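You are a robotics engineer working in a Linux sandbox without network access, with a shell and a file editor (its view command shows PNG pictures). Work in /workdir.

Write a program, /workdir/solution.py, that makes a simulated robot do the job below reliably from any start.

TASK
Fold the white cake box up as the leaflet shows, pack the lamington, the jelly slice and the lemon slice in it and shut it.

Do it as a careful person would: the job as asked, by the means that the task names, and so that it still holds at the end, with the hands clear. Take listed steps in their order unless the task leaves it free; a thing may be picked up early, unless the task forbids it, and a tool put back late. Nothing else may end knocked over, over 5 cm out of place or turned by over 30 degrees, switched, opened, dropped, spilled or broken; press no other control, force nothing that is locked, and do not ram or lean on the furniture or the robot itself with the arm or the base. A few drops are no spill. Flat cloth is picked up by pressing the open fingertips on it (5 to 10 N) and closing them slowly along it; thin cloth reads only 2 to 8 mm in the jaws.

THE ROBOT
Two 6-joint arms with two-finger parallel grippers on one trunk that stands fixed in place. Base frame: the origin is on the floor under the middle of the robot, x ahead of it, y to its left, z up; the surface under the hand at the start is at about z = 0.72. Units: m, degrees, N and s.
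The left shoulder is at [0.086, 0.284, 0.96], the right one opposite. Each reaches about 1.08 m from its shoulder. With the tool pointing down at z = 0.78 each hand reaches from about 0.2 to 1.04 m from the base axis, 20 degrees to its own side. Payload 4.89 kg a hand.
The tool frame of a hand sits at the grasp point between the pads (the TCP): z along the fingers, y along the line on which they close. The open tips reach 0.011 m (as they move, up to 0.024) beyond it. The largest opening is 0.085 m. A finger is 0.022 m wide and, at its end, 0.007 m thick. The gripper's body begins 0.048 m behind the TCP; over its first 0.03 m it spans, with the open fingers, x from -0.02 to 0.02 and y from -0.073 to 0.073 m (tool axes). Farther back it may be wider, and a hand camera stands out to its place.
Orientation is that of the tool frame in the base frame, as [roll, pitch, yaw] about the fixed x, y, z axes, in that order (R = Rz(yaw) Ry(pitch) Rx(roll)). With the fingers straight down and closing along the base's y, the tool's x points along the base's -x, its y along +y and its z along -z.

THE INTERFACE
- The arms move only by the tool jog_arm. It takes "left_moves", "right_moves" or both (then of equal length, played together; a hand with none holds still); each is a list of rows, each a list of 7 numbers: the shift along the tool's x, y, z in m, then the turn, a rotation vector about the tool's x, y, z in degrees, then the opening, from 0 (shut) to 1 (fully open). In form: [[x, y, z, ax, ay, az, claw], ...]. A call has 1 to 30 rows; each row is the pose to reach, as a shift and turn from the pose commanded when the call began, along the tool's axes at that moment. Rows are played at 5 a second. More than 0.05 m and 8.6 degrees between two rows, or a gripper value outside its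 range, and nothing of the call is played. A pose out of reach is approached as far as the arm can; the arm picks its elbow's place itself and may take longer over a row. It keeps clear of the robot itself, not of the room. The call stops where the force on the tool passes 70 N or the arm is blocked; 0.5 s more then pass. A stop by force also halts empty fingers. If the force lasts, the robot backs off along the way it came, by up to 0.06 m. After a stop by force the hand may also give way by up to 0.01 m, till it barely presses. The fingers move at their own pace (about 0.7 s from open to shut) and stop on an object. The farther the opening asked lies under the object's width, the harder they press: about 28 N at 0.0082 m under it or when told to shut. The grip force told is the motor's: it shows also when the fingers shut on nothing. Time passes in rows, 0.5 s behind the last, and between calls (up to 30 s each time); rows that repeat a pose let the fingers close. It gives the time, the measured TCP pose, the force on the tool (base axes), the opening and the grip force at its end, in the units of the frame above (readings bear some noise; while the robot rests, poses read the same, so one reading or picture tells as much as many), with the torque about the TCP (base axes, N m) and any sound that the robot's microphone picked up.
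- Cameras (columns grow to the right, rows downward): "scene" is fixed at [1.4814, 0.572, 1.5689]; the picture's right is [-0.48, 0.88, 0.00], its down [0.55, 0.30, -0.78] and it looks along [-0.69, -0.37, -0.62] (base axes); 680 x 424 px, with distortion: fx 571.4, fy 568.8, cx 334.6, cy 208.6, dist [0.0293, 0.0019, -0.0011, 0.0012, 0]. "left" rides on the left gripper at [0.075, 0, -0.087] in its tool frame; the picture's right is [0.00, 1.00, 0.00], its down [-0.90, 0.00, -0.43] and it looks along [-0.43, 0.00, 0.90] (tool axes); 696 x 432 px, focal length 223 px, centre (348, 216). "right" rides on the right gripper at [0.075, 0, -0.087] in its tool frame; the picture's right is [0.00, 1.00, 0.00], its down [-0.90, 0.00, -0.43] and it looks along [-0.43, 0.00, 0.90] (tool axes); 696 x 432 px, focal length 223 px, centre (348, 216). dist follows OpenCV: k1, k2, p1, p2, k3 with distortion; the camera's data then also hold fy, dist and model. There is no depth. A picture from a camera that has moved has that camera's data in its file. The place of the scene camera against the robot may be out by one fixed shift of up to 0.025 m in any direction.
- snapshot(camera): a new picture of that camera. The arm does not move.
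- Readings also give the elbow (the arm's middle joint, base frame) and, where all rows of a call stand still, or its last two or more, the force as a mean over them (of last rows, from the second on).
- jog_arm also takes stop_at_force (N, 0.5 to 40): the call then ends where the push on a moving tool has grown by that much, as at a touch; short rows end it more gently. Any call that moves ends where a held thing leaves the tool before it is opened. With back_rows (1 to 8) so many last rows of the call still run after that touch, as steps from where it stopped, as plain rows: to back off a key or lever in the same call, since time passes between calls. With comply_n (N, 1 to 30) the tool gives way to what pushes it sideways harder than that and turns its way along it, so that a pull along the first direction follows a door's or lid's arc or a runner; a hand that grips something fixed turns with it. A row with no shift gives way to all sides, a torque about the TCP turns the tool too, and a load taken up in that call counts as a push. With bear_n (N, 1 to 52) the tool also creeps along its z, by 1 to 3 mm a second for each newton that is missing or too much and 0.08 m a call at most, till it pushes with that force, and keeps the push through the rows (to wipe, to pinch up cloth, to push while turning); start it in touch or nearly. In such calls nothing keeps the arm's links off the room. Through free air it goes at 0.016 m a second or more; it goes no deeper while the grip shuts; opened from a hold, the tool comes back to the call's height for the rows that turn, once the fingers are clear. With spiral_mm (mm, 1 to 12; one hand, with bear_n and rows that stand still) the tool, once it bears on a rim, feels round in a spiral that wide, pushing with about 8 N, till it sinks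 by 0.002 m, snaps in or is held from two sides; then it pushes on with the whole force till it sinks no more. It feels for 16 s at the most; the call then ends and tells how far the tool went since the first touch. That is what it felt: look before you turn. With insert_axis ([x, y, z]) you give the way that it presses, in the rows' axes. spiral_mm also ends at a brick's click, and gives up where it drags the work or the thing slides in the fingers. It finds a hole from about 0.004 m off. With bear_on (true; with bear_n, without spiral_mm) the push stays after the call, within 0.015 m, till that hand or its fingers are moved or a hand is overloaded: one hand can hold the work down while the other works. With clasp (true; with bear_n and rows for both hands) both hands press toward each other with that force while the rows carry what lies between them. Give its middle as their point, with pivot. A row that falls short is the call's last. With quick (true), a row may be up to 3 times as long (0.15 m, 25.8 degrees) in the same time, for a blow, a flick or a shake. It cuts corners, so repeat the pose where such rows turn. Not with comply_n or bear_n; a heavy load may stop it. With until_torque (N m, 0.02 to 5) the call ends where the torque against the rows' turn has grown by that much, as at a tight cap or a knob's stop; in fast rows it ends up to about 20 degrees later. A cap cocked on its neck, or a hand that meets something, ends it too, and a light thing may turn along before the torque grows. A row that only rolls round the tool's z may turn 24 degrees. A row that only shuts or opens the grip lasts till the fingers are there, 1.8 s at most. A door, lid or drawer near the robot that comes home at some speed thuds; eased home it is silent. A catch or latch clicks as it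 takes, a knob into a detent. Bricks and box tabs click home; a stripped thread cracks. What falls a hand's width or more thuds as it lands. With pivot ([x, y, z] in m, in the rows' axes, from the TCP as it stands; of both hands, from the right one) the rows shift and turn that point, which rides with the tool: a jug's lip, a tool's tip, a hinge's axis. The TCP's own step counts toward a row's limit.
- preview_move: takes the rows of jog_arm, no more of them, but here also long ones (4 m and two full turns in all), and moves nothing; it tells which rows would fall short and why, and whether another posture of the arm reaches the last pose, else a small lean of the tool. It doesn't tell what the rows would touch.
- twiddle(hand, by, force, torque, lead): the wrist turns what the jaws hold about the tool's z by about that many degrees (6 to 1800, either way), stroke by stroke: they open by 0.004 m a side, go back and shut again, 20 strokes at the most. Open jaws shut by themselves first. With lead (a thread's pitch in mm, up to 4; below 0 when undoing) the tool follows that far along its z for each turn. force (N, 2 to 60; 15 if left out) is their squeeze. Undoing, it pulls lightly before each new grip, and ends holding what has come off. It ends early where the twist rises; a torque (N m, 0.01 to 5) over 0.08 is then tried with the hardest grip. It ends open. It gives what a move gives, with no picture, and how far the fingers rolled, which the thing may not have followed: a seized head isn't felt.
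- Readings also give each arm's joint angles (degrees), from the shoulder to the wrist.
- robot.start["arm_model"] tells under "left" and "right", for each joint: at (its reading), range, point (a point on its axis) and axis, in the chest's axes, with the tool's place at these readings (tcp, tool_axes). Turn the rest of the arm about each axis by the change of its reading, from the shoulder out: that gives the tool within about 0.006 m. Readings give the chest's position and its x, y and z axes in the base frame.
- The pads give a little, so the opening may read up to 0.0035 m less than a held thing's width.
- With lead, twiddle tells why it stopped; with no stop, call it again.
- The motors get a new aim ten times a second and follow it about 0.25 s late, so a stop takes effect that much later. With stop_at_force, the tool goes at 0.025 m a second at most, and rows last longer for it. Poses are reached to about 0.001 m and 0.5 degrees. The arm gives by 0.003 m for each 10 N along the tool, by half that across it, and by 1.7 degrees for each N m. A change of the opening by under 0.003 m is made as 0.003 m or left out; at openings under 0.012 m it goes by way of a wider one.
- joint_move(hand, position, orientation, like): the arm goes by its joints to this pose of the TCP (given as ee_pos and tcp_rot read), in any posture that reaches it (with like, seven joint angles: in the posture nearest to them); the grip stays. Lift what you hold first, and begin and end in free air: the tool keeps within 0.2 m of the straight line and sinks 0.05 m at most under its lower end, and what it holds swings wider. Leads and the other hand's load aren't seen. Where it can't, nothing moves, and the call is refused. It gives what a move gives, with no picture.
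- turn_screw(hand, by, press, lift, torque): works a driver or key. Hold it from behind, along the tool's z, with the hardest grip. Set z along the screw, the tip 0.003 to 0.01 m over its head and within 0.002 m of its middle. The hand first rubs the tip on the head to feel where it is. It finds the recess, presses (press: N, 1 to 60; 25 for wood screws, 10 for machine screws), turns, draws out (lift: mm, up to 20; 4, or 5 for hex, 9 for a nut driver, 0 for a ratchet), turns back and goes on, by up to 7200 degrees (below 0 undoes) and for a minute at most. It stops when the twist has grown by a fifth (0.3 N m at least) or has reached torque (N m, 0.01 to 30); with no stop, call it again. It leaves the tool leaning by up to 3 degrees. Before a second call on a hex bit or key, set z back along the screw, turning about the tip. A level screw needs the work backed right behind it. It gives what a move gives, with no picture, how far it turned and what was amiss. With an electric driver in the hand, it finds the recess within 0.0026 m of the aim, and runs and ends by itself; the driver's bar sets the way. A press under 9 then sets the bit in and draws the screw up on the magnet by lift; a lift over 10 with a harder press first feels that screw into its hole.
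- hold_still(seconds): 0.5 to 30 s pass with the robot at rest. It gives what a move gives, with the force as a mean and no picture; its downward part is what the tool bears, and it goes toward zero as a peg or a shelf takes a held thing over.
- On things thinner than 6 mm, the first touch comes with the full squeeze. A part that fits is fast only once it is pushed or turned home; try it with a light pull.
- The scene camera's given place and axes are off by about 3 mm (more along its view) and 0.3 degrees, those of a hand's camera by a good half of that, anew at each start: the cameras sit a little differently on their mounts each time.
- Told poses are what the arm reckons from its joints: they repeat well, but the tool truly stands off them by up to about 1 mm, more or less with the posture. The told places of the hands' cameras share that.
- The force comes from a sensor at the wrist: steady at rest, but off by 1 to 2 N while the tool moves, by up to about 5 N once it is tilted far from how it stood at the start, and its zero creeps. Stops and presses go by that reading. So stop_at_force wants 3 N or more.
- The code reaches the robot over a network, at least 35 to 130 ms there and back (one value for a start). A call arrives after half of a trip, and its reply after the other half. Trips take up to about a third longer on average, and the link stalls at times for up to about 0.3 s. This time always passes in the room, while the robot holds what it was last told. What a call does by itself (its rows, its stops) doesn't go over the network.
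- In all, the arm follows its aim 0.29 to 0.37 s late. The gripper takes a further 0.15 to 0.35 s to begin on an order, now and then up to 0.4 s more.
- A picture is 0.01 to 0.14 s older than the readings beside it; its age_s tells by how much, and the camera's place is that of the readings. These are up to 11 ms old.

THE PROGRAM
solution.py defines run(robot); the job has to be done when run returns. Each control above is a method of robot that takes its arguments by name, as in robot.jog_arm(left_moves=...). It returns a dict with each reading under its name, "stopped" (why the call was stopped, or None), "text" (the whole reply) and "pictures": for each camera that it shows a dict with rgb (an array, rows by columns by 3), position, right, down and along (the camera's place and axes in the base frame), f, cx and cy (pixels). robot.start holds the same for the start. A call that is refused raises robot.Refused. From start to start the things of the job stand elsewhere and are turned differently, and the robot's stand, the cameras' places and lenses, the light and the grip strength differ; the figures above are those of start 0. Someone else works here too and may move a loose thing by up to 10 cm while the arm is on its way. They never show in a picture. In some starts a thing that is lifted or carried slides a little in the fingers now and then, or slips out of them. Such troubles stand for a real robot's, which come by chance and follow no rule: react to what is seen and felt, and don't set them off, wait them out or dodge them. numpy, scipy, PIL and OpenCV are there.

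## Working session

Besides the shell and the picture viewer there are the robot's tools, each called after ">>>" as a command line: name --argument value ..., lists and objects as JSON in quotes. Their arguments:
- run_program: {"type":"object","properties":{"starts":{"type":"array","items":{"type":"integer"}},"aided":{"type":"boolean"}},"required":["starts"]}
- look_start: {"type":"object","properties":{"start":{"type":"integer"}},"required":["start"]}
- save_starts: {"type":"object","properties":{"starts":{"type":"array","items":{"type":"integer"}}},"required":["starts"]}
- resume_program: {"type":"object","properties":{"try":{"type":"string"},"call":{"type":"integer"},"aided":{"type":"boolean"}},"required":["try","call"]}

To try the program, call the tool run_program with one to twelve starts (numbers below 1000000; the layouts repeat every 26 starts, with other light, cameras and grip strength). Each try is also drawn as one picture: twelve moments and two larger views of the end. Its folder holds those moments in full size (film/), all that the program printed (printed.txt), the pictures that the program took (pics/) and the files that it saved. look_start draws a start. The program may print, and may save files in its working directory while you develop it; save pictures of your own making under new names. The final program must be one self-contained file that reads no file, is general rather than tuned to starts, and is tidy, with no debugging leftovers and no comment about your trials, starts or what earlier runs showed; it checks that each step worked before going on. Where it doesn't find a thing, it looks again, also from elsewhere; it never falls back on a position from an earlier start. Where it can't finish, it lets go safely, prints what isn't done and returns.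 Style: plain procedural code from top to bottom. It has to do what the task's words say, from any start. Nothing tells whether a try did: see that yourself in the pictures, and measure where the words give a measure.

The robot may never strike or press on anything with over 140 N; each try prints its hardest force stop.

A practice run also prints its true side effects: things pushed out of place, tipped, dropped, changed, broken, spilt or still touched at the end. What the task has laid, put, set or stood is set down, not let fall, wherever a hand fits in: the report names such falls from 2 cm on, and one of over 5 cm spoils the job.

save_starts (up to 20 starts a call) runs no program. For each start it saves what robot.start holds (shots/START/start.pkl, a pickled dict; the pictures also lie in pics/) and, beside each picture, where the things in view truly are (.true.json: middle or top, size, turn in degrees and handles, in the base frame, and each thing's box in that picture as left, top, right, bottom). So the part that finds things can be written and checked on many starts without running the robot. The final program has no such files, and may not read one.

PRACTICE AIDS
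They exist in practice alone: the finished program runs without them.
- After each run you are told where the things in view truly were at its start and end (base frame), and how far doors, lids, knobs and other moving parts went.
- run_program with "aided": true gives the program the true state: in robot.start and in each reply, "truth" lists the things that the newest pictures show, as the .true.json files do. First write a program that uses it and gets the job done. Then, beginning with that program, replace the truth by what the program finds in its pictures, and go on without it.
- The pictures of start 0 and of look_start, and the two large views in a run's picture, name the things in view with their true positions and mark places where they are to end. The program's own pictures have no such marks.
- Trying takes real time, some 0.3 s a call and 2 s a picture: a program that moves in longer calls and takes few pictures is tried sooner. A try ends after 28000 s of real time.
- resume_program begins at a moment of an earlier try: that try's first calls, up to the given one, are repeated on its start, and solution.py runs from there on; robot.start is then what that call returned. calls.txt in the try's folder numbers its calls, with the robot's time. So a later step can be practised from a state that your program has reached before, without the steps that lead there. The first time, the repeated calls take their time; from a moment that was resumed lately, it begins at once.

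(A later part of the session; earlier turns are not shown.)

>>> run_program --starts '[4,22,9]' --aided true

```text
start 4: the program ran to its end; ended at 784 s after 336 calls; force stops 0; side effects: none; picture: runs/039_start4/film.png
truly, at the start (base frame, m): white cake box middle [0.721, 0.145, 0.721], turned 16.0 degrees; lamington middle [0.987, 0.142, 0.743], turned 28.0 degrees; white cake box inside top [0.721, 0.146, 0.723], turned 16.0 degrees; jelly slice middle [0.957, 0.211, 0.742], turned 21.0 degrees; lemon slice middle [0.927, 0.279, 0.742], turned 26.0 degrees; cake box leaflet middle [0.659, -0.255, 0.853], turned -180.0 degrees; white cake box left lid wing middle [0.566, 0.334, 0.721], turned to 0.0 degrees (shut 90.0, open 0.0); white cake box lid flap middle [0.632, 0.457, 0.721], turned to -0.0 degrees (shut 90.0, open 0.0); white cake box lid middle [0.66, 0.357, 0.721], turned to 0.0 degrees (shut 90.0, open 0.0); white cake box left back ear middle [0.586, 0.223, 0.721], turned to 0.0 degrees (shut 90.0, open 0.0); white cake box left front ear middle [0.648, 0.007, 0.721], turned to -0.0 degrees (shut 90.0, open 0.0); white cake box back wall middle [0.69, 0.254, 0.721], turned to -0.0 degrees (shut 90.0, open 0.0); white cake box inner wall middle [0.769, -0.021, 0.721], turned to -0.0 degrees (shut 90.0, open 0.0); white cake box wall top middle [0.761, 0.007, 0.721], turned to -0.0 degrees (shut 90.0, open 0.0); white cake box right lid wing middle [0.753, 0.388, 0.721], turned to 0.0 degrees (shut 90.0, open 0.0); white cake box front wall middle [0.752, 0.036, 0.721], turned to -0.0 degrees (shut 90.0, open 0.0)
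truly, at the end (base frame, m): white cake box middle [0.551, 0.001, 0.722], turned 75.0 degrees; lamington middle [0.987, 0.142, 0.743], turned 28.0 degrees; white cake box inside top [0.549, 0.002, 0.723], turned 75.0 degrees; jelly slice middle [0.957, 0.211, 0.742], turned 21.0 degrees; lemon slice middle [0.927, 0.279, 0.742], turned 26.0 degrees; white cake box left lid wing middle [0.314, -0.013, 0.742], turned to 93.6 degrees (shut 90.0, open 0.0); white cake box lid flap middle [0.25, 0.083, 0.741], turned to 64.4 degrees (shut 90.0, open 0.0); white cake box left back ear middle [0.458, -0.028, 0.749], turned to 92.4 degrees (shut 90.0, open 0.0); white cake box lid middle [0.338, 0.059, 0.721], turned to -0.0 degrees (shut 90.0, open 0.0); white cake box right lid wing middle [0.354, 0.133, 0.742], turned to 93.6 degrees (shut 90.0, open 0.0); white cake box back wall middle [0.442, 0.031, 0.721], turned to -0.0 degrees (shut 90.0, open 0.0); white cake box right back ear middle [0.485, 0.074, 0.749], turned to 90.7 degrees (shut 90.0, open 0.0); white cake box left side middle [0.53, -0.078, 0.748], turned to 88.8 degrees (shut 90.0, open 0.0); white cake box right side middle [0.573, 0.08, 0.748], turned to 88.8 degrees (shut 90.0, open 0.0); white cake box wall top middle [0.632, -0.021, 0.775], turned to 82.6 degrees (shut 90.0, open 0.0); white cake box inner wall middle [0.628, -0.02, 0.749], turned to 96.5 degrees (shut 90.0, open 0.0)
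truly, parts that move: white cake box left lid wing turns from 90 (shut) to 0 (open) degrees: 0 at the start, 0 to 159.6 on the way, 93.6 at the end; white cake box lid flap turns from 90 (shut) to 0 (open) degrees: -0 at the start, -0 to 114.6 on the way, 64.4 at the end; white cake box lid turns from 90 (shut) to 0 (open) degrees: 0 at the start, 0 to 0.1 on the way, -0 at the end; white cake box left back ear turns from 90 (shut) to 0 (open) degrees: 0 at the start, -21.1 to 160 on the way, 92.4 at the end; white cake box left front ear turns from 90 (shut) to 0 (open) degrees: -0 at the start, -21.1 to 151.6 on the way, 89.6 at the end; white cake box back wall turns from 90 (shut) to 0 (open) degrees: -0 at the start, -0.1 to 0.2 on the way, -0 at the end; white cake box inner wall turns from 90 (shut) to 0 (open) degrees: -0 at the start, -0 to 108.6 on the way, 96.5 at the end; white cake box wall top turns from 90 (shut) to 0 (open) degrees: -0 at the start, -0 to 144.6 on the way, 82.6 at the end
dge 0.4 -5.4 [-343.5    1.     0.4] [-10.6  -0.3   1.6]
637   edge 0.4 -7.1 [-342.8    0.7    0.3] [-12.3   1.6   3. ]
639   lifted True [-11.7   2.2   4.5] box(3.4,1.0,0.2) flap=36 FW=90? IW=97 LBE=91 LFE=90? LS=89 LW=94 RBE=92 RFE=90? RS=89 RW=94 WT=83
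650   pushed [-2.2 -0.9  1.9] box(3.6,1.0,0.2) flap=115 FW=90? IW=97 LBE=91 LFE=90? LS=89 LW=94 RBE=92 RFE=90? RS=89 RW=94 WT=83
656 travel dip 0.0 5
669   see#72 r flap  0.99/74 own 1.00/25 lead 16 = 65 err(0.9,-0.1,0.1) flap=65/64 RBE=95/92
669 CHECKPOINT back wall 275
669 back wall choice 9 right -90 hold [30. 13. 30.] 90.0 [ 8. 31.]
674   see#74 lr   0.91/327 err(1.6,0.7,-0.1) 
683   see#75 r   0.96/133 err(1.1,0.9,0.0) LBE=94/91
   >> ["right hand out of reach, approached as far as the arm can: row 1 (row 1: the arm would meet the robot's body; short by 0.005 m and 0.0 degrees)"]
back wall: a hand was stopped at work: out of reach
696   see#76 r back wall  0.84/231 own 1.00/80 lead 54 = 0 err(1.7,0.2,0.1) BW=0/-0
696 CHECKPOINT back wall 290
696 back wall choice 9 right -90 hold [30. 13. 30.] 90.0 [ 8. 31.]
702   see#78 lr   0.90/343 err(1.3,0.8,-0.0) 
710   see#79 r   0.97/141 err(0.5,0.9,0.0) 
   >> ["right hand out of reach, approached as far as the arm can: row 1 (row 1: the arm would meet the robot's body; short by 0.006 m and 0.0 degrees)"]
back wall: a hand was stopped at work: out of reach
724   see#80 r back wall  0.82/231 own 1.00/80 lead 53 = 0 err(1.9,0.2,0.1) BW=0/0
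724 CHECKPOINT back wall 305
724 back wall choice 9 right -90 hold [30. 13. 30.] 90.0 [ 8. 31.]
730   see#82 lr   0.89/325 err(1.1,0.8,0.0) 
738   see#83 r   0.97/127 err(0.3,1.0,0.0) 
   >> ["right hand out of reach, approached as far as the arm can: row 4 (row 4: the arm would meet the robot's body; short by 0.011 m and 0.0 degrees)"]
back wall: a hand was stopped at work: out of reach
753   see#84 r back wall  0.83/229 own 1.00/80 lead 53 = 0 err(1.8,0.1,0.2) BW=0/-0
753 CHECKPOINT back wall 320
753 back wall choice 9 right -90 hold [30. 13. 30.] 90.0 [ 8. 31.]
759   see#86 lr   0.89/320 err(1.5,0.9,0.3) flap=68/64
767   see#87 r   0.97/126 err(0.2,0.9,0.3) flap=68/64
   >> ["right hand out of reach, approached as far as the arm can: row 4 (row 4: the arm would meet the robot's body; short by 0.007 m and 0.0 degrees)"]
back wall: a hand was stopped at work: out of reach
781   see#88 r back wall  0.83/229 own 1.00/80 lead 52 = 0 err(2.1,0.4,0.0) BW=0/-0
Stopped: back wall did not come right. Not done: back wall, cakes, lid.

start 22: the program ran to its end; ended at 843 s after 363 calls; force stops 0; side effects: none; picture: runs/039_start22/film.png
truly, at the start (base frame, m): white cake box middle [0.609, -0.041, 0.721], turned 79.0 degrees; lamington middle [0.981, -0.174, 0.743], turned 169.0 degrees; white cake box inside top [0.608, -0.041, 0.723], turned 79.0 degrees; jelly slice middle [0.962, -0.246, 0.742], turned 162.0 degrees; lemon slice middle [0.943, -0.319, 0.742], turned 167.0 degrees; cake box leaflet middle [0.604, -0.352, 0.853], turned 178.0 degrees; white cake box right side middle [0.631, 0.065, 0.721], turned to -0.0 degrees (shut 90.0, open 0.0); white cake box right back ear middle [0.52, 0.087, 0.721], turned to 0.0 degrees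 (shut 90.0, open 0.0); white cake box right front ear middle [0.741, 0.043, 0.721], turned to -0.0 degrees (shut 90.0, open 0.0); white cake box right lid wing middle [0.408, 0.099, 0.721], turned to 0.0 degrees (shut 90.0, open 0.0); white cake box back wall middle [0.498, -0.019, 0.721], turned to -0.0 degrees (shut 90.0, open 0.0); white cake box left side middle [0.588, -0.147, 0.721], turned to -0.0 degrees (shut 90.0, open 0.0); white cake box left front ear middle [0.698, -0.169, 0.721], turned to -0.0 degrees (shut 90.0, open 0.0); white cake box front wall middle [0.72, -0.063, 0.721], turned to -0.0 degrees (shut 90.0, open 0.0); white cake box left back ear middle [0.478, -0.125, 0.721], turned to 0.0 degrees (shut 90.0, open 0.0); white cake box wall top middle [0.75, -0.069, 0.721], turned to -0.0 degrees (shut 90.0, open 0.0)
truly, at the end (base frame, m): white cake box middle [0.619, -0.039, 0.721], turned 78.0 degrees; lamington middle [0.651, -0.018, 0.736], turned -103.0 degrees; white cake box inside top [0.617, -0.039, 0.723], turned 78.0 degrees; jelly slice middle [0.586, -0.002, 0.735], turned -13.0 degrees; lemon slice middle [0.576, -0.062, 0.735], turned 167.0 degrees; white cake box left lid wing middle [0.599, -0.112, 0.751], turned to 92.6 degrees (shut 90.0, open 0.0); white cake box lid middle [0.612, -0.037, 0.772], turned to 93.7 degrees (shut 90.0, open 0.0); white cake box left side middle [0.601, -0.119, 0.748], turned to 89.6 degrees (shut 90.0, open 0.0); white cake box left back ear middle [0.526, -0.072, 0.748], turned to 89.5 degrees (shut 90.0, open 0.0); white cake box back wall middle [0.533, -0.02, 0.748], turned to 88.0 degrees (shut 90.0, open 0.0); white cake box wall top middle [0.7, -0.057, 0.775], turned to 89.2 degrees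 (shut 90.0, open 0.0); cake box leaflet middle [0.604, -0.351, 0.853], turned 178.0 degrees; white cake box lid flap middle [0.692, -0.055, 0.748], turned to 86.1 degrees (shut 90.0, open 0.0); white cake box inner wall middle [0.696, -0.056, 0.748], turned to 90.0 degrees (shut 90.0, open 0.0); white cake box front wall middle [0.703, -0.057, 0.748], turned to 89.5 degrees (shut 90.0, open 0.0); white cake box right lid wing middle [0.631, 0.036, 0.751], turned to 92.6 degrees (shut 90.0, open 0.0)
truly, parts that move: white cake box right side turns from 90 (shut) to 0 (open) degrees: -0 at the start, -0 to 146.7 on the way, 89.6 at the end; white cake box right back ear turns from 90 (shut) to 0 (open) degrees: 0 at the start, -27.9 to 160.7 on the way, 89.5 at the end; white cake box right front ear turns from 90 (shut) to 0 (open) degrees: -0 at the start, -27.9 to 152.6 on the way, 89.6 at the end; white cake box right lid wing turns from 90 (shut) to 0 (open) degrees: 0 at the start, 0 to 160 on the way, 92.6 at the end; white cake box back wall turns from 90 (shut) to 0 (open) degrees: -0 at the start, -0.1 to 90.5 on the way, 88 at the end; white cake box left side turns from 90 (shut) to 0 (open) degrees: -0 at the start, -0 to 145.7 on the way, 89.6 at the end; white cake box left front ear turns from 90 (shut) to 0 (open) degrees: -0 at the start, -26.2 to 154.2 on the way, 89.6 at the end; white cake box front wall turns from 90 (shut) to 0 (open) degrees: -0 at the start, -0 to 90.5 on the way, 89.5 at the end
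ington [ 649.1  -21.3 -101.5] base 3.0 score 0.64 err [ 0.9  1.3 -0.5] z [0.723, 0.749] tilt 0
692 CHECKPOINT cakes 293
692 jelly slice 0 right slot [ -36.   31. -720.] lean -36 skew -30 tilt 0
705   see#69 jelly slice [ 961.  -247.   -17.5] base 10 score 0.98 err [ 1.   1.  -0.5] z [0.73, 0.755] tilt 0
712   grip 55.1 55.3 0.1 [-0.5 -1.4  1.5]
713   grip 52.0 51.1 0.5 [-0.4 -1.6  1.5]
715   grip 48.9 48.5 0.4 [-0.5 -1.4  1.5]
716   grip 45.8 45.6 0.1 [-0.6 -1.6  1.5]
718   grip 42.7 42.4 0.5 [-0.6 -1.6  1.3]
720   grip 39.6 38.8 0.5 [-0.4 -1.5  1.4]
721   grip 36.5 35.9 1.3 [-0.3 -1.7  1.8]
723   grip 33.4 34.4 2.7 [-0.5 -1.6  1.8]
730   see#70 r   0.96/46 err(1.4,1.6,0.4) IW=96/90 WT=84/89
737   set down None [-3.2  0.7  2.2] 0.0
742   see#71 jelly slice [583.5   1.3  -5.5] base 3.0 score 0.27 err [ 2.5 -2.3 -7.5] z [0.723, 0.748] tilt 0
745   see#73 jelly slice [585.5  -0.7 -12.5] base 3.0 score 0.95 err [ 0.5 -0.3 -0.5] z [0.723, 0.748] tilt 0
745 CHECKPOINT cakes 320
745 lemon slice 0 right slot [ -36.  -31. -720.] lean 6 skew -30 tilt 0
752   see#74 lemon slice [ 942.5 -319.   -12.5] base 10 score 1.00 err [ 0.5  0.  -0.5] z [0.73, 0.753] tilt 0
759   grip 55.1 55.7 0.3 [0.  0.4 0.8]
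760   grip 52.0 50.7 0.3 [0.2 0.3 1. ]
762   grip 48.9 48.1 0.2 [-0.2  0.4  0.3]
763   grip 45.8 44.8 0.2 [-0.3  0.4  0.4]
765   grip 42.7 42.0 0.4 [-0.   0.5  0.9]
766   grip 39.6 39.1 0.7 [-0.1  0.5  0.5]
768   grip 36.5 35.9 2.2 [-0.1  0.6  0.8]
769   grip 33.4 34.0 3.1 [0.1 0.2 1.3]
780   see#75 r   0.88/34 err(1.9,0.8,1.2) IW=96/90 WT=84/89
787   set down None [-0.3  0.1  0.1] 0.0
791   see#76 lemon slice [573.  -63.6 -11.5] base 3.0 score 0.98 err [ 2.   0.6 -1.5] z [0.723, 0.746] tilt 0
791 CHECKPOINT lid 342
791 lid choice 4 right (90, 12) hold [96. 79. 78.] 180.0 [18. 41.]
797   see#78 lr   0.92/350 err(-0.4,0.5,-0.1) IW=96/90 WT=84/89
804   see#79 r   0.87/215 err(2.6,-0.1,-0.1) IW=96/90 LBE=97/93 WT=84/89
817   over [-0.2 -1.1  1.1] box(3.2,0.5,-0.0) BW=76? flap=66 FW=89 IW=90 LBE=93 LFE=90? LS=89 LW=94 lid=56 RBE=89? RFE=90 RS=89 RW=94 WT=89
822   tuck [-0.7  2.7  2.2] box(3.0,0.5,-0.2) BW=87 flap=109 FW=89 IW=90 LBE=93? LFE=90? LS=89 LW=93 lid=81 RBE=89? RFE=90 RS=89 RW=93 WT=89
829   down [-0.3 -0.4  1.5] box(3.0,0.5,-0.2) BW=89 flap=87 FW=89 IW=90 LBE=93? LFE=90? LS=90 LW=93 lid=93 RBE=89? RFE=90 RS=90 RW=93 WT=89
840   see#80 r lid  0.85/146 own 0.00/0 lead 16 = 93 err(0.4,1.2,0.1) IW=96/90 LBE=97/90 lid=93/94 WT=84/89
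The box is folded, packed and shut.

start 9: the program ran to its end; ended at 729 s after 325 calls; force stops 0; side effects: none; picture: runs/039_start9/film.png
truly, at the start (base frame, m): white cake box middle [0.807, -0.166, 0.721], turned 155.0 degrees; lamington middle [0.904, 0.185, 0.743], turned 114.0 degrees; white cake box inside top [0.807, -0.168, 0.723], turned 155.0 degrees; jelly slice middle [0.833, 0.16, 0.742], turned 107.0 degrees; lemon slice middle [0.762, 0.135, 0.742], turned 112.0 degrees; white cake box right back ear middle [0.663, -0.224, 0.721], turned to 0.0 degrees (shut 90.0, open 0.0); white cake box right lid wing middle [0.625, -0.33, 0.721], turned to 0.0 degrees (shut 90.0, open 0.0); white cake box back wall middle [0.76, -0.269, 0.721], turned to -0.0 degrees (shut 90.0, open 0.0); white cake box lid middle [0.716, -0.367, 0.721], turned to 0.0 degrees (shut 90.0, open 0.0); white cake box right side middle [0.709, -0.121, 0.721], turned to -0.0 degrees (shut 90.0, open 0.0); small serving board middle [0.833, 0.16, 0.725], turned 110.0 degrees; white cake box lid flap middle [0.673, -0.461, 0.721], turned to 0.0 degrees (shut 90.0, open 0.0); white cake box left lid wing middle [0.803, -0.411, 0.721], turned to 0.0 degrees (shut 90.0, open 0.0); white cake box left back ear middle [0.859, -0.313, 0.721], turned to 0.0 degrees (shut 90.0, open 0.0); white cake box right front ear middle [0.756, -0.019, 0.721], turned to -0.0 degrees (shut 90.0, open 0.0); white cake box left side middle [0.906, -0.211, 0.721], turned to -0.0 degrees (shut 90.0, open 0.0)
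truly, at the end (base frame, m): white cake box middle [0.614, -0.162, 0.722], turned -158.0 degrees; lamington middle [0.904, 0.185, 0.743], turned 114.0 degrees; white cake box inside top [0.614, -0.164, 0.723], turned -158.0 degrees; jelly slice middle [0.833, 0.16, 0.742], turned 107.0 degrees; lemon slice middle [0.762, 0.135, 0.742], turned 112.0 degrees; white cake box right front ear middle [0.523, -0.115, 0.758], turned to 101.4 degrees (shut 90.0, open 0.0); white cake box wall top middle [0.569, -0.051, 0.762], turned to 102.3 degrees (shut 90.0, open 0.0); white cake box inner wall middle [0.577, -0.07, 0.744], turned to 79.0 degrees (shut 90.0, open 0.0); white cake box right side middle [0.528, -0.196, 0.746], turned to 65.4 degrees (shut 90.0, open 0.0); white cake box front wall middle [0.575, -0.065, 0.741], turned to 46.6 degrees (shut 90.0, open 0.0); white cake box left front ear middle [0.646, -0.066, 0.757], turned to 102.4 degrees (shut 90.0, open 0.0); white cake box right back ear middle [0.583, -0.263, 0.758], turned to 92.0 degrees (shut 90.0, open 0.0); white cake box left side middle [0.699, -0.128, 0.746], turned to 66.4 degrees (shut 90.0, open 0.0); white cake box left back ear middle [0.705, -0.215, 0.758], turned to 90.7 degrees (shut 90.0, open 0.0); white cake box back wall middle [0.656, -0.267, 0.722], turned to 0.1 degrees (shut 90.0, open 0.0)
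truly, parts that move: white cake box right back ear turns from 90 (shut) to 0 (open) degrees: 0 at the start, -13.4 to 159 on the way, 92 at the end; white cake box right lid wing turns from 90 (shut) to 0 (open) degrees: 0 at the start, 0 to 0 on the way, 0 at the end; white cake box back wall turns from 90 (shut) to 0 (open) degrees: -0 at the start, -0 to 0.5 on the way, 0.1 at the end; white cake box lid turns from 90 (shut) to 0 (open) degrees: 0 at the start, -0.2 to 0 on the way, -0.1 at the end; white cake box right side turns from 90 (shut) to 0 (open) degrees: -0 at the start, -0 to 141.1 on the way, 65.4 at the end; white cake box lid flap turns from 90 (shut) to 0 (open) degrees: 0 at the start, 0 to 0 on the way, 0 at the end; white cake box left lid wing turns from 90 (shut) to 0 (open) degrees: 0 at the start, 0 to 0 on the way, 0 at the end; white cake box left back ear turns from 90 (shut) to 0 (open) degrees: 0 at the start, -21.9 to 157 on the way, 90.7 at the end
 LBE=92 LFE=124 LS=65 RBE=91 RFE=125 RS=66 WT=85
691   pinch [89.1 -0.4  6.2] [ 2.  -0.9  1. ] 36 box(0.2,-0.5,-360.1) FW=89 IW=96 LBE=92 LFE=125 LS=65 RBE=91 RFE=125 RS=66 WT=85
693   pinch [89.6 -0.1  5.8] [ 1.8  1.1 -0.5] 25 box(0.2,-0.5,-360.1) FW=88 IW=96 LBE=92 LFE=124 LS=65 RBE=91 RFE=124 RS=66 WT=85
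695   pinch [89.  -0.4  7.2] [ 1.8 -0.9 -0.5] 18 box(0.2,-0.5,-360.1) FW=89 IW=96 LBE=92 LFE=124 LS=65 RBE=91 RFE=125 RS=66 WT=85
697   pinch [88.6  0.2  7.7] [ 2.9  0.5 -0.5] 10 box(0.2,-0.5,-360.1) FW=89 IW=96 LBE=92 LFE=125 LS=65 RBE=91 RFE=125 RS=66 WT=85
698   pinch [88.8  0.2  7.3] [ 2.6 -1.5  0. ] 9 box(0.2,-0.5,-360.1) FW=89 IW=96 LBE=92 LFE=125 LS=65 RBE=91 RFE=125 RS=66 WT=86
711   see#87 l front wall  0.22/82 own 0.23/26 lead 9 = 11 err(6.2,-0.2,0.4) FW=11/47 IW=10/79 LFE=88/101 LS=84/65 RFE=86/102 RS=84/66 WT=84/102
711   see#87 l front wall SEARCH 0.42/134 own 0.80/50 lead 24 = 90 err(-32.7,-17.8,0.2) FW=90/47 IW=96/79 LFE=90/101 LS=90/65 RFE=90/102 RS=90/66 WT=84/102
711   see#89 ls front wall  0.65/378 own 0.62/107 lead 15 = 36 err(1.9,1.5,0.3) FW=36/47 IW=53/79 LBE=96/92 LFE=92/101 LS=84/65 RFE=87/102 RS=82/66 WT=76/102
711   see#89 ls front wall SEARCH 0.38/378 own 0.51/98 lead 31 = 90 err(-32.7,1.6,0.3) FW=90/47 IW=96/79 LFE=90/101 LS=90/65 RFE=90/102 RS=90/66 WT=84/102
718   see#90 l front wall  0.60/204 own 0.48/58 lead 10 = 9 err(1.7,1.0,0.1) FW=9/47 IW=48/79 LFE=89/101 LS=86/65 RFE=86/102 RS=82/66 WT=71/102
718   see#90 l front wall SEARCH 0.57/181 own 0.57/44 lead 0 = 48 err(1.2,-2.7,-0.6) FW=48/47 IW=59/79 LFE=96/101 LS=69/65 RFE=86/102 RS=84/66 WT=78/102
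718   see#92 ls front wall  0.71/519 own 0.63/158 lead 5 = 10 err(1.8,1.5,0.2) FW=10/47 IW=52/79 LFE=93/101 LS=86/65 RFE=86/102 RS=78/66 WT=76/102
718   see#92 ls front wall SEARCH 0.71/521 own 0.64/157 lead 5 = 10 err(1.8,1.5,0.2) FW=10/47 IW=51/79 LBE=96/92 LFE=93/101 LS=85/65 RFE=87/102 RS=81/66 WT=75/102
725   see#93 r front wall  0.47/134 own 0.67/75 lead 2 = 9 err(9.9,1.0,0.1) FW=9/47 IW=50/79 LFE=87/101 LS=84/65 RFE=88/102 RS=84/66 WT=72/102
725   see#93 r front wall SEARCH 0.42/129 own 0.78/50 lead 20 = 90 err(-29.2,16.5,0.0) FW=90/47 IW=96/79 LFE=90/101 LS=90/65 RFE=90/102 RS=90/66 WT=84/102
725   see#95 rs front wall  0.82/347 own 0.80/84 lead 37 = 46 err(2.0,1.9,0.4) FW=46/47 IW=51/79 LBE=96/92 LFE=87/101 LS=84/65 RFE=93/102 RS=72/66 WT=71/102
Stopped: front wall did not come right. Not done: right side, front wall, left wing, right wing, flap, back wall, cakes, lid.
```

```bash
cd /workdir; grep -v "  edge\|travel dip" runs/039_start9/printed.txt | cut -c1-200 | head -120
```

```text
21 survey 1.0 916 217 1.0 [np.float64(0.99), np.float64(1.0), np.float64(1.0)] [ 807.2 -167.8   65.5] [1119.7 -323.1  178.9] [[500.0, 1290.0], [-680.0, 500.0]]
39   see#10 l   1.00/108 err(0.6,-3.0,-0.0) 
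42   see#11 l   1.00/156 err(2.9,-0.2,-0.0) 
46   see#12 l   1.00/87 err(-0.3,1.4,0.1) 
50   see#13 r   1.00/96 err(0.5,1.0,0.1) 
54   see#14 r   0.99/119 err(1.5,0.7,0.1) 
58   see#15 r   1.00/108 err(1.4,1.1,0.2) 
62 CHECKPOINT left side 29
62 left side choice 19 left (90, 20) hold [ -9. -54.  30.] 225.0 [ 11. -30.]
68   see#18 lr   1.00/184 err(1.4,1.1,0.4) 
76   see#19 l   1.00/70 err(-0.7,-0.1,0.2) 
88   lifted True [ 0.7 10.1  1.7] box(-0.7,-4.5,0.3) LS=36
104   pushed [0.4 3.9 8.6] box(-0.7,-5.6,0.3) LBE=-13 LFE=-13 LS=141
115   see#20 r left side  1.00/108 own 1.00/43 lead 16 = 82 err(2.1,0.6,-0.0) LS=82/82
115 CHECKPOINT right side 52
115 right side choice 4 right (90, 12) hold [13. 45. 30.] 180.0 [13. 29.]
126   see#22 lr   1.00/182 err(-0.5,1.2,0.3) 
135   see#23 r   1.00/80 err(0.3,1.1,0.1) 
146   lifted True [ 1.1 -9.4  1.3] box(-0.2,0.7,0.1) LS=82 RS=39
161   pushed [-2.1 -5.6  7.9] box(-0.1,0.1,0.4) LS=82 RBE=-22 RFE=-22 RS=144
173   see#24 r right side  0.98/112 own 0.94/36 lead 33 = 84 err(1.5,1.0,-0.1) RS=84/84
173 CHECKPOINT left front ear 76
173 left front ear choice 3 left (135, 4) hold [-45. -40.  27.] 90.0 [0. 0.]
178   see#26 lr   0.97/224 err(1.2,1.6,-0.0) 
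186   see#27 l   0.97/95 err(1.8,1.8,0.1) 
199   ear [ 0.6 -0.4 -0.3] box(2.4,1.0,0.2) LFE=154 LS=78 RBE=-8 RFE=-8 RS=84
213   see#28 l left front ear  0.96/136 own 1.00/5 lead 3 = 89 err(0.2,1.0,0.0) LFE=89/89
213 CHECKPOINT right front ear 92
213 better place right front ear [ 813.1 -167.8   66.1] 10 of 10 46 (array([ 610. , -160. ,  111.1]), 'left')
224   see#29 l   0.96/46 err(-0.5,0.1,0.1) 
239   see#30 l   0.94/50 err(-1.2,0.8,-0.0) 
239 right front ear choice 23 left (270, 12) hold [-45.  45.  29.] 90.0 [-11.  -4.]
250   see#32 lr   0.94/289 err(1.3,-1.4,-0.2) 
259   see#33 l   0.91/127 err(-3.3,-3.3,0.2) 
272   ear [0.8 0.2 0.4] box(-3.4,-4.3,-359.6) LFE=89 LS=78 RBE=-8 RFE=146 RS=80
286   see#34 r right front ear  0.99/79 own 0.91/11 lead 6 = 84 err(1.4,-0.7,0.1) RFE=84/84
286 CHECKPOINT left back ear 120
286 left back ear choice 20 right (90, 12) hold [ 39. -30.  30.] 0.0 [-8. 21.]
292   see#36 lr   0.96/266 err(1.7,-0.7,0.0) 
300   see#37 r   0.91/162 err(1.5,0.2,0.1) 
313   ear [-0.5 -0.5 -0.7] box(1.3,0.1,-359.9) LBE=159 LFE=89 LS=78 RBE=-8 RFE=84 RS=80
324   see#38 l left back ear  0.95/108 own 0.00/0 lead 1 = 116 err(1.6,-1.3,0.1) LBE=116/92
324   see#38 l left back ear SEARCH 0.94/108 own 0.00/0 lead 1 = 116 err(1.6,-1.3,0.1) LBE=116/92
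324   see#40 ls left back ear  0.94/321 own 1.00/3 lead 1 = 93 err(1.6,-0.3,0.1) LBE=93/92
324   see#40 ls left back ear SEARCH 0.94/321 own 1.00/3 lead 1 = 93 err(1.6,-0.3,0.1) LBE=93/92
336   see#41 l left back ear  1.00/121 own 1.00/6 lead 4 = 93 err(1.8,-0.6,0.2) LBE=93/92
336 CHECKPOINT right back ear 141
336 right back ear choice 16 right (90, 12) hold [13. 35. 30.] 0.0 [-11.  30.]
342   see#43 lr   0.93/219 err(1.1,0.2,-0.1) LS=73/78
350   see#44 r   0.97/107 err(1.5,0.4,-0.1) LS=73/78
365   ear [-1.4  0.1  0.4] box(1.2,0.3,-359.9) LBE=92 LFE=89 LS=78 RBE=157 RFE=84 RS=80
384   see#45 l right back ear  0.99/115 own 1.00/11 lead 6 = 91 err(1.3,-1.5,0.2) RBE=91/91
384 CHECKPOINT front wall 159
384 front wall choice 18 left 90 hold [-56.   6.  30.] 135.0 [ -9. -20.]
389   see#47 lr   0.97/223 err(0.3,0.6,0.2) 
397   see#48 l   0.96/107 err(-0.0,0.5,0.1) 
406   lifted True [12.2 -0.   5.3] box(-1.6,-0.2,-360.1) IW=21 LBE=92 LFE=89 LS=78 RBE=91 RFE=84 RS=80 WT=16
425   creased [164.1   0.4  12.4] [ 0.2 -0.1  0.7] 66 box(-1.9,-0.5,-359.8) IW=10 LBE=92 LFE=89 LS=78 RBE=91 RFE=84 RS=80 WT=82
435   lifted True [ 5.2 -0.7  0.8] box(-2.4,-0.7,-359.7) FW=40 IW=10 LBE=92 LFE=89 LS=78 RBE=91 RFE=84 RS=80 WT=87
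447   roll [87.5  0.2 30.1] [-0.6  0.4  2.6] 36 box(-2.5,-0.9,-359.6) FW=11 IW=14 LBE=92 LFE=98 LS=80 RBE=91 RFE=99 RS=82 WT=137
450   pinch [87.8 -0.1 13.1] [-0.9 -0.8  4.3] 42 box(-2.5,-0.9,-359.6) FW=5 IW=15 LBE=92 LFE=110 LS=80 RBE=91 RFE=111 RS=82 WT=155
452   pinch [87.6 -0.1  7.6] [-0.4 -0.3  6.2] 35 box(-2.5,-0.9,-359.6) FW=3 IW=24 LBE=92 LFE=111 LS=80 RBE=91 RFE=112 RS=82 WT=155
454   pinch [87.8  0.1  7.1] [-1.3 -1.3  2.7] 25 box(-2.3,-1.0,-359.6) FW=4 IW=25 LBE=92 LFE=95 LS=80 RBE=91 RFE=112 RS=82 WT=154
456   pinch [87.3 -0.   7.8] [-1.5  0.6  2.2] 16 box(-2.3,-1.0,-359.6) FW=7 IW=25 LBE=92 LFE=94 LS=78 RBE=91 RFE=114 RS=82 WT=154
458   pinch [87.2 -0.5  8.3] [ 0.1 -0.   0.1] 9 box(-2.3,-1.0,-359.6) FW=10 IW=24 LBE=92 LFE=94 LS=76 RBE=91 RFE=116 RS=81 WT=154
459   pinch [82.8 -0.2  8.6] [ 0.2 -0.3 -0.2] 0 box(-2.3,-1.0,-359.6) FW=10 IW=24 LBE=92 LFE=94 LS=76 RBE=91 RFE=116 RS=81 WT=155
471   see#49 l front wall  0.33/69 own 0.30/40 lead 4 = 90 err(7.3,4.2,1.7) FW=90/10 IW=96/24 LS=90/75 RFE=90/116 RS=90/81 WT=84/155
471   see#49 l front wall SEARCH 0.54/124 own 0.81/47 lead 20 = 90 err(-36.5,0.1,0.3) FW=90/10 IW=96/24 LS=90/75 RFE=90/116 RS=90/81 WT=84/155
471   see#51 ls front wall  0.73/399 own 0.62/120 lead 33 = 8 err(1.6,0.6,0.1) FW=8/10 IW=40/24 LFE=89/92 LS=83/75 RFE=86/116 WT=74/155
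471   see#51 ls front wall SEARCH 0.26/331 own 0.16/96 lead 4 = 64 err(-17.4,28.5,6.7) FW=64/10 IW=38/24 LFE=86/92 LS=86/75 RBE=83/91 RFE=86/116 RS=86/81 WT=75/155
478   see#52 l front wall  0.77/211 own 0.81/68 lead 18 = 58 err(1.7,1.3,0.1) FW=58/10 IW=44/24 LFE=88/92 LS=83/75 RFE=85/116 WT=72/155
478 CHECKPOINT front wall 200
478 front wall choice 17 left 90 hold [-56.  -6.  30.] 225.0 [20. -9.]
484   see#54 lr   0.75/224 err(1.2,1.0,0.0) FW=60/10 IW=46/24 RFE=86/116 WT=75/155
492   see#55 l   0.66/91 err(1.5,1.0,0.0) FW=59/10 IW=46/24 RFE=86/116 WT=75/155
492   see#55 l  SEARCH 0.66/109 err(-27.9,0.4,0.0) FW=57/10 IW=46/24 RFE=86/116 WT=75/155
494 front wall choice 19 left 90 hold [-56.   6.  30.] 135.0 [ -9. -20.]
500   see#57 lr   0.78/235 err(1.1,0.7,0.2) FW=59/10 IW=46/24 RFE=86/116 WT=75/155
508   see#58 l   0.70/102 err(2.0,1.1,0.1) FW=59/10 IW=46/24 RFE=86/116 WT=75/155
519   roll [90.2 -0.2 29.9] [-0.  -0.1  0.5] 36 box(1.9,0.9,-359.9) FW=10 IW=24 LBE=92 LFE=92 LS=74 RBE=91 RFE=116 RS=81 WT=155
522   pinch [89.7 -0.3 12.5] [0.6 0.1 0.2] 42 box(1.6,1.0,-359.9) FW=10 IW=24 LBE=92 LFE=92 LS=74 RBE=91 RFE=116 RS=81 WT=155
524   pinch [88.7 -0.2  7.6] [-0.9  0.8  2.9] 35 box(1.6,1.0,-359.9) FW=10 IW=25 LBE=92 LFE=89 LS=74 RBE=91 RFE=106 RS=80 WT=154
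526   pinch [89.3 -0.1  7.4] [-1.   0.4  3.3] 25 box(1.6,1.0,-359.9) FW=10 IW=25 LBE=92 LFE=89 LS=74 RBE=91 RFE=102 RS=79 WT=154
528   pinch [89.8 -0.3  8.1] [-0.6  0.6  1.5] 17 box(1.7,0.9,-359.8) FW=11 IW=24 LBE=92 LFE=89 LS=74 RBE=91 RFE=101 RS=78 WT=154
529   pinch [88.7  0.2  8.8] [0.  0.  0.1] 8 box(1.5,0.8,-360.0) FW=12 IW=24 LBE=92 LFE=89 LS=74 RBE=91 RFE=101 RS=76 WT=155
531   pinch [84.4  0.   9.7] [-0.  -0.6  0.1] 0 box(1.5,0.8,-360.0) FW=12 IW=24 LBE=92 LFE=89 LS=74 RBE=91 RFE=100 RS=76 WT=155
545   see#59 l front wall  0.43/81 own 0.49/47 lead 2 = 90 err(4.0,4.9,1.8) FW=90/12 IW=96/24 LS=90/74 RFE=90/96 RS=90/76 WT=84/155
545   see#59 l front wall SEARCH 0.58/103 own 0.88/48 lead 31 = 90 err(-36.7,5.4,0.0) FW=90/12 IW=96/24 LS=90/74 RFE=90/96 RS=90/76 WT=84/155
545   see#61 ls front wall  0.74/387 own 0.64/129 lead 45 = 9 err(1.3,1.5,0.2) FW=9/12 IW=40/24 LS=83/74 RFE=91/96 RS=79/76 WT=75/155
545   see#61 ls front wall SEARCH 0.74/387 own 0.64/129 lead 45 = 9 err(1.3,1.5,0.2) FW=9/12 IW=40/24 LS=83/74 RFE=91/96 RS=79/76 WT=75/155
551   see#62 l front wall  0.83/212 own 0.82/68 lead 11 = 58 err(1.2,1.7,0.1) FW=58/12 IW=45/24 LFE=85/89 LS=83/74 WT=74/155
551 CHECKPOINT front wall 235
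551 front wall choice 19 left 90 hold [-56.  -6.  30.] 225.0 [20. -9.]
558   see#64 lr   0.76/229 err(0.6,0.9,-0.1) FW=57/12 IW=45/24 WT=74/155
566   see#65 l   0.66/92 err(1.7,0.8,0.1) FW=56/12 IW=45/24 WT=74/155
566   see#65 l  SEARCH 0.72/109 err(-22.4,0.2,0.1) FW=51/12 IW=45/24 LFE=94/89 WT=74/155
568 front wall choice 19 left 90 hold [-56.  -6.  30.] 225.0 [20. -9.]
572   see#67 lr   0.49/223 err(-21.2,0.7,-0.0) FW=46/12 IW=45/24 WT=74/155
572   see#67 lr  SEARCH 0.46/233 err(-22.8,0.5,-0.0) FW=48/12 IW=45/24 WT=74/155
579   see#68 l   0.32/180 err(-24.6,0.2,0.0) FW=53/12 IW=46/24 RFE=92/95 WT=74/155
579   see#68 l  SEARCH 0.92/194 err(1.3,1.2,0.2) FW=57/12 IW=46/24 WT=76/155
579 front wall choice 19 left 90 hold [-56.  -6.  30.] 225.0 [20. -9.]
585   see#70 lr   0.77/230 err(0.5,0.8,0.0) FW=57/12 IW=46/24 WT=76/155
594   see#71 l   0.66/92 err(1.6,0.7,0.1) FW=57/12 IW=46/24 WT=76/155
594   see#71 l  SEARCH 0.71/109 err(-23.7,0.4,0.1) FW=53/12 IW=46/24 LFE=95/89 WT=76/155
596 front wall choice 18 left 90 hold [-56.  -6.  30.] 225.0 [20. -9.]
599   see#73 lr   0.46/232 err(-22.6,0.3,-0.0) FW=47/12 IW=46/24 WT=76/155
599   see#73 lr  SEARCH 0.46/234 err(-24.8,0.4,-0.0) FW=50/12 IW=46/24 LFE=92/89 WT=76/155
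606   see#74 l   0.26/180 err(-19.7,2.2,0.2) FW=50/12 IW=45/24 LFE=96/89 WT=75/155
606   see#74 l  SEARCH 0.93/160 err(0.3,1.8,0.2) FW=43/12 IW=54/24 WT=78/155
front wall: the box could not be held down
611   see#75 r front wall  0.90/97 own 0.76/21 lead 1 = 29 err(1.8,-0.4,-0.4) FW=29/12 IW=10/24 WT=40/155
611   see#75 r front wall SEARCH 0.72/101 own 0.79/56 lead 3 = 41 err(-11.4,0.1,-0.0) FW=41/12 IW=38/24 LS=86/74 RFE=86/95 WT=75/155
611 CHECKPOINT front wall 265
611 front wall choice 19 left 90 hold [-56.  -6.  30.] 225.0 [20. -9.]
621   see#77 lr   0.56/195 err(-8.5,0.2,-0.0) FW=31/12 IW=38/24 LS=85/74 RBE=80/91 RFE=86/95 WT=75/155
621   see#77 lr  SEARCH 0.80/213 err(0.4,0.5,-0.0) FW=41/12 IW=38/24 WT=75/155
621 front wall choice 20 left 90 hold [-56.  -6.  30.] 225.0 [20. -9.]
624   see#79 lr   0.79/221 err(0.5,0.5,0.0) FW=41/12 IW=38/24 WT=75/155
633   see#80 l   0.61/96 err(1.6,0.4,-0.1) FW=41/12 IW=38/24 WT=75/155
```

```bash
cd /workdir && for r in 039_start4 039_start22 039_start9; do echo == $r; awk '/CHECKPOINT front wall/{f=1} f{print} /see#.* front wall/{if(f)exit}' runs/$r/printed.txt | cut -c1-170; done; sed -n 160,192p runs/039_start9/calls.txt | cut -c1-200
```

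```text
== 039_start4
388 CHECKPOINT front wall 157
388 better place front wall [725.3 146.1 -74.9] 7 of 7 8 (array([550. ,   0. , -14.9]), 'left')
395   see#53 l   1.00/46 err(-0.3,0.6,0.0) 
411   see#54 l   0.94/34 err(0.1,-0.3,0.0) 
411 front wall choice 18 right 90 hold [-56.   6.  30.] 135.0 [-11.  19.]
418   see#56 lr   0.95/221 err(-1.3,-0.9,-0.0) RFE=85/88
426   see#57 r   0.90/111 err(-1.5,-0.7,-0.0) RFE=84/88
433   edge 0.3 -5.4 [194.6  -0.4   0.1] [ 9.9 -0.9 -0.3]
434   edge 0.3 -7.1 [194.2  -0.6   1.9] [13.3 -1.9  0.2]
437   lifted True [10.2 -3.6  3.8] box(-1.5,-0.7,-0.0) IW=21 LBE=91 LFE=88 LS=78 RBE=92 RFE=88 RS=79 WT=16
456   creased [164.7   0.5  11.6] [-0.6 -0.8 -0.2] 66 box(-1.1,-0.8,0.1) IW=9 LBE=91 LFE=88 LS=78 RBE=92 RFE=88 RS=79 WT=82
462   edge 0.2 -4.6 [139.6   0.3   0.4] [ 1.7 -0.5  1.1]
464   edge 0.2 -8.6 [138.7   0.1   0.9] [9.  0.4 0.3]
465   edge 0.2 -10.0 [138.2  -0.    1.4] [12.2 -1.   0. ]
468   lifted True [5.  0.1 0.8] box(-1.1,-0.8,0.1) FW=41 IW=9 LBE=91 LFE=88 LS=78 RBE=92 RFE=88 RS=79 WT=88
   >> ['stopped in row 22 (right hand): the held thing left the tool; the commanded pose is now the measured one']
482   roll [89.   0.1 30. ] [-0.8 -1.   1.7] 36 box(-0.7,-0.7,-0.0) FW=89 IW=37 LBE=91 LFE=90 LS=90 RBE=92 RFE=90 RS=90 WT=97
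484   pinch [89.1 -0.  12.3] [-2.5 -0.7  0.9] 43 box(-0.7,-0.7,-0.0) FW=89 IW=43 LBE=91 LFE=90 LS=90 RBE=92 RFE=90 RS=90 WT=97
   >> ['stopped in row 7 (right hand): the held thing left the tool; the commanded pose is now the measured one']
488   pinch [88.1  0.3  5.7] [-3.3  1.1 -0.8] 36 box(-0.5,-0.6,-0.0) FW=89 IW=52 LBE=91 LFE=90 LS=90 RBE=92 RFE=90 RS=90 WT=97
490   pinch [87.9  0.1  5.6] [-4.1  0.7 -0.1] 27 box(-0.5,-0.6,-0.0) FW=89 IW=62 LBE=91 LFE=90 LS=90 RBE=92 RFE=90 RS=90 WT=97
492   pinch [88.1  0.1  5.5] [-4.3  0.4 -1.7] 20 box(-0.0,-0.9,0.0) FW=89 IW=88 LBE=91 LFE=90 LS=90 RBE=92 RFE=90 RS=90 WT=80
495   pinch [88.2  0.1  6.4] [-3.4 -0.3 -6.7] 11 box(0.2,-0.8,-0.0) FW=90 IW=109 LBE=91 LFE=90 LS=89 RBE=92 RFE=90 RS=89 WT=70
497   pinch [88.6  0.   6.9] [ 0.  -0.1 -7.3] 9 box(0.4,-0.8,-0.2) FW=90 IW=109 LBE=91 LFE=90 LS=89 RBE=92 RFE=90 RS=89 WT=72
   >> ['heard: click, click']
508   see#58 r front wall  0.89/193 own 1.00/45 lead 51 = 90 err(-0.2,-1.5,-0.1) FW=90/90
== 039_start22
363 CHECKPOINT front wall 149
363 front wall choice 16 right 90 hold [-56.   6.  30.] 135.0 [-12.  18.]
368   see#45 lr   0.97/222 err(-1.0,-0.1,-0.1) 
376   see#46 r   0.99/105 err(-0.8,-0.2,-0.0) 
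382   edge 1.2 -5.4 [195.7   0.2   2.7] [12.3  0.2  0.5]
386   lifted True [ 9.1 -1.1  3.1] box(-0.6,-0.1,0.1) IW=21 LBE=93 LFE=88 LS=81 RBE=89 RFE=89 RS=80 WT=17
404   creased [164.    0.4  12. ] [-0.4 -0.1  0.5] 66 box(-0.1,-0.4,0.3) IW=9 LBE=93 LFE=88 LS=81 RBE=89 RFE=89 RS=80 WT=84
410   edge 1.3 -4.6 [140.8   0.1   1.4] [5.6 2.1 0.7]
411   edge 1.3 -7.5 [139.8   0.2   1.8] [10.3  1.5  0.4]
414   lifted True [ 5.  -1.   1.1] box(-0.1,-0.4,0.3) FW=42 IW=9 LBE=93 LFE=88 LS=81 RBE=89 RFE=89 RS=80 WT=88
   >> ['stopped in row 22 (right hand): the held thing left the tool; the commanded pose is now the measured one']
428   roll [88.   0.1 30. ] [-0.8  1.2  2.3] 36 box(0.1,-0.4,0.1) FW=90 IW=35 LBE=93 LFE=92 LS=90 RBE=89 RFE=92 RS=90 WT=98
430   pinch [88.4  0.1 12.8] [0.2 0.5 2.1] 43 box(0.4,-0.6,0.1) FW=90 IW=41 LBE=93 LFE=90 LS=90 RBE=89 RFE=90 RS=90 WT=98
432   pinch [88.4  0.1  6. ] [-0.6 -0.6  0.9] 35 box(0.4,-0.8,-0.0) FW=90 IW=52 LBE=93 LFE=90 LS=90 RBE=89 RFE=90 RS=90 WT=98
434   pinch [89.2  0.   4.8] [-2.4  1.2  0.1] 27 box(0.6,-0.7,0.1) FW=89 IW=63 LBE=93 LFE=90 LS=90 RBE=89 RFE=90 RS=90 WT=97
436   pinch [89.3  0.1  5. ] [-3.3  0.8 -0.9] 22 box(0.8,-0.7,0.1) FW=89 IW=84 LBE=93 LFE=90 LS=90 RBE=89 RFE=90 RS=90 WT=83
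   >> ['heard: click, click', 'stopped in row 6 (right hand): the held thing left the tool; the commanded pose is now the measured one']
440   pinch [92.4 -0.3  8.7] [-0.2 -0.5 -0.1] 18 box(1.2,-0.8,-0.0) FW=90 IW=92 LBE=93 LFE=90 LS=90 RBE=89 RFE=90 RS=89 WT=87
442   pinch [89.3 -0.2  8.7] [ 4.4 -0.8  0.2] 9 box(1.2,-0.8,-0.0) FW=90 IW=92 LBE=93 LFE=90 LS=90 RBE=89 RFE=90 RS=89 WT=89
453   see#47 r front wall  0.92/181 own 1.00/45 lead 56 = 90 err(0.5,-0.2,-0.1) FW=90/90 IW=96/90 WT=84/89
== 039_start9
384 CHECKPOINT front wall 159
384 front wall choice 18 left 90 hold [-56.   6.  30.] 135.0 [ -9. -20.]
389   see#47 lr   0.97/223 err(0.3,0.6,0.2) 
397   see#48 l   0.96/107 err(-0.0,0.5,0.1) 
403   edge 0.0 -5.4 [195.2   0.3   0.1] [13.  -0.1  2.2]
406   lifted True [12.2 -0.   5.3] box(-1.6,-0.2,-360.1) IW=21 LBE=92 LFE=89 LS=78 RBE=91 RFE=84 RS=80 WT=16
425   creased [164.1   0.4  12.4] [ 0.2 -0.1  0.7] 66 box(-1.9,-0.5,-359.8) IW=10 LBE=92 LFE=89 LS=78 RBE=91 RFE=84 RS=80 WT=82
430   edge 0.5 -4.6 [138.5   0.2   0.5] [3.4 0.3 1.9]
431   edge 0.5 -8.5 [137.8   0.1   0.2] [11.1 -0.6  1.2]
435   lifted True [ 5.2 -0.7  0.8] box(-2.4,-0.7,-359.7) FW=40 IW=10 LBE=92 LFE=89 LS=78 RBE=91 RFE=84 RS=80 WT=87
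447   roll [87.5  0.2 30.1] [-0.6  0.4  2.6] 36 box(-2.5,-0.9,-359.6) FW=11 IW=14 LBE=92 LFE=98 LS=80 RBE=91 RFE=99 RS=82 WT=137
450   pinch [87.8 -0.1 13.1] [-0.9 -0.8  4.3] 42 box(-2.5,-0.9,-359.6) FW=5 IW=15 LBE=92 LFE=110 LS=80 RBE=91 RFE=111 RS=82 WT=155
452   pinch [87.6 -0.1  7.6] [-0.4 -0.3  6.2] 35 box(-2.5,-0.9,-359.6) FW=3 IW=24 LBE=92 LFE=111 LS=80 RBE=91 RFE=112 RS=82 WT=155
454   pinch [87.8  0.1  7.1] [-1.3 -1.3  2.7] 25 box(-2.3,-1.0,-359.6) FW=4 IW=25 LBE=92 LFE=95 LS=80 RBE=91 RFE=112 RS=82 WT=154
456   pinch [87.3 -0.   7.8] [-1.5  0.6  2.2] 16 box(-2.3,-1.0,-359.6) FW=7 IW=25 LBE=92 LFE=94 LS=78 RBE=91 RFE=114 RS=82 WT=154
458   pinch [87.2 -0.5  8.3] [ 0.1 -0.   0.1] 9 box(-2.3,-1.0,-359.6) FW=10 IW=24 LBE=92 LFE=94 LS=76 RBE=91 RFE=116 RS=81 WT=154
459   pinch [82.8 -0.2  8.6] [ 0.2 -0.3 -0.2] 0 box(-2.3,-1.0,-359.6) FW=10 IW=24 LBE=92 LFE=94 LS=76 RBE=91 RFE=116 RS=81 WT=155
471   see#49 l front wall  0.33/69 own 0.30/40 lead 4 = 90 err(7.3,4.2,1.7) FW=90/10 IW=96/24 LS=90/75 RFE=90/116 RS=90/81 WT=84/155
160 389.0 s jog_arm
161 389.1 s snapshot
162 389.2 s snapshot
163 390.2 s jog_arm
164 393.9 s jog_arm
165 395.4 s jog_arm
166 397.0 s jog_arm
167 397.0 s snapshot
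168 399.0 s jog_arm
169 401.0 s jog_arm
170 402.9 s jog_arm
171 406.2 s jog_arm
172 408.3 s jog_arm
173 413.0 s jog_arm
174 417.7 s jog_arm
175 421.3 s hold_still
176 424.8 s jog_arm
177 425.9 s jog_arm
178 427.8 s jog_arm
179 430.1 s jog_arm
180 431.4 s jog_arm
181 434.7 s jog_arm
182 437.0 s jog_arm
183 442.1 s jog_arm
184 447.2 s jog_arm
185 449.7 s jog_arm
186 451.8 s jog_arm
187 453.7 s jog_arm
188 455.6 s jog_arm
189 457.6 s jog_arm
190 459.1 s jog_arm
191 461.2 s jog_arm
192 463.3 s jog_arm
```

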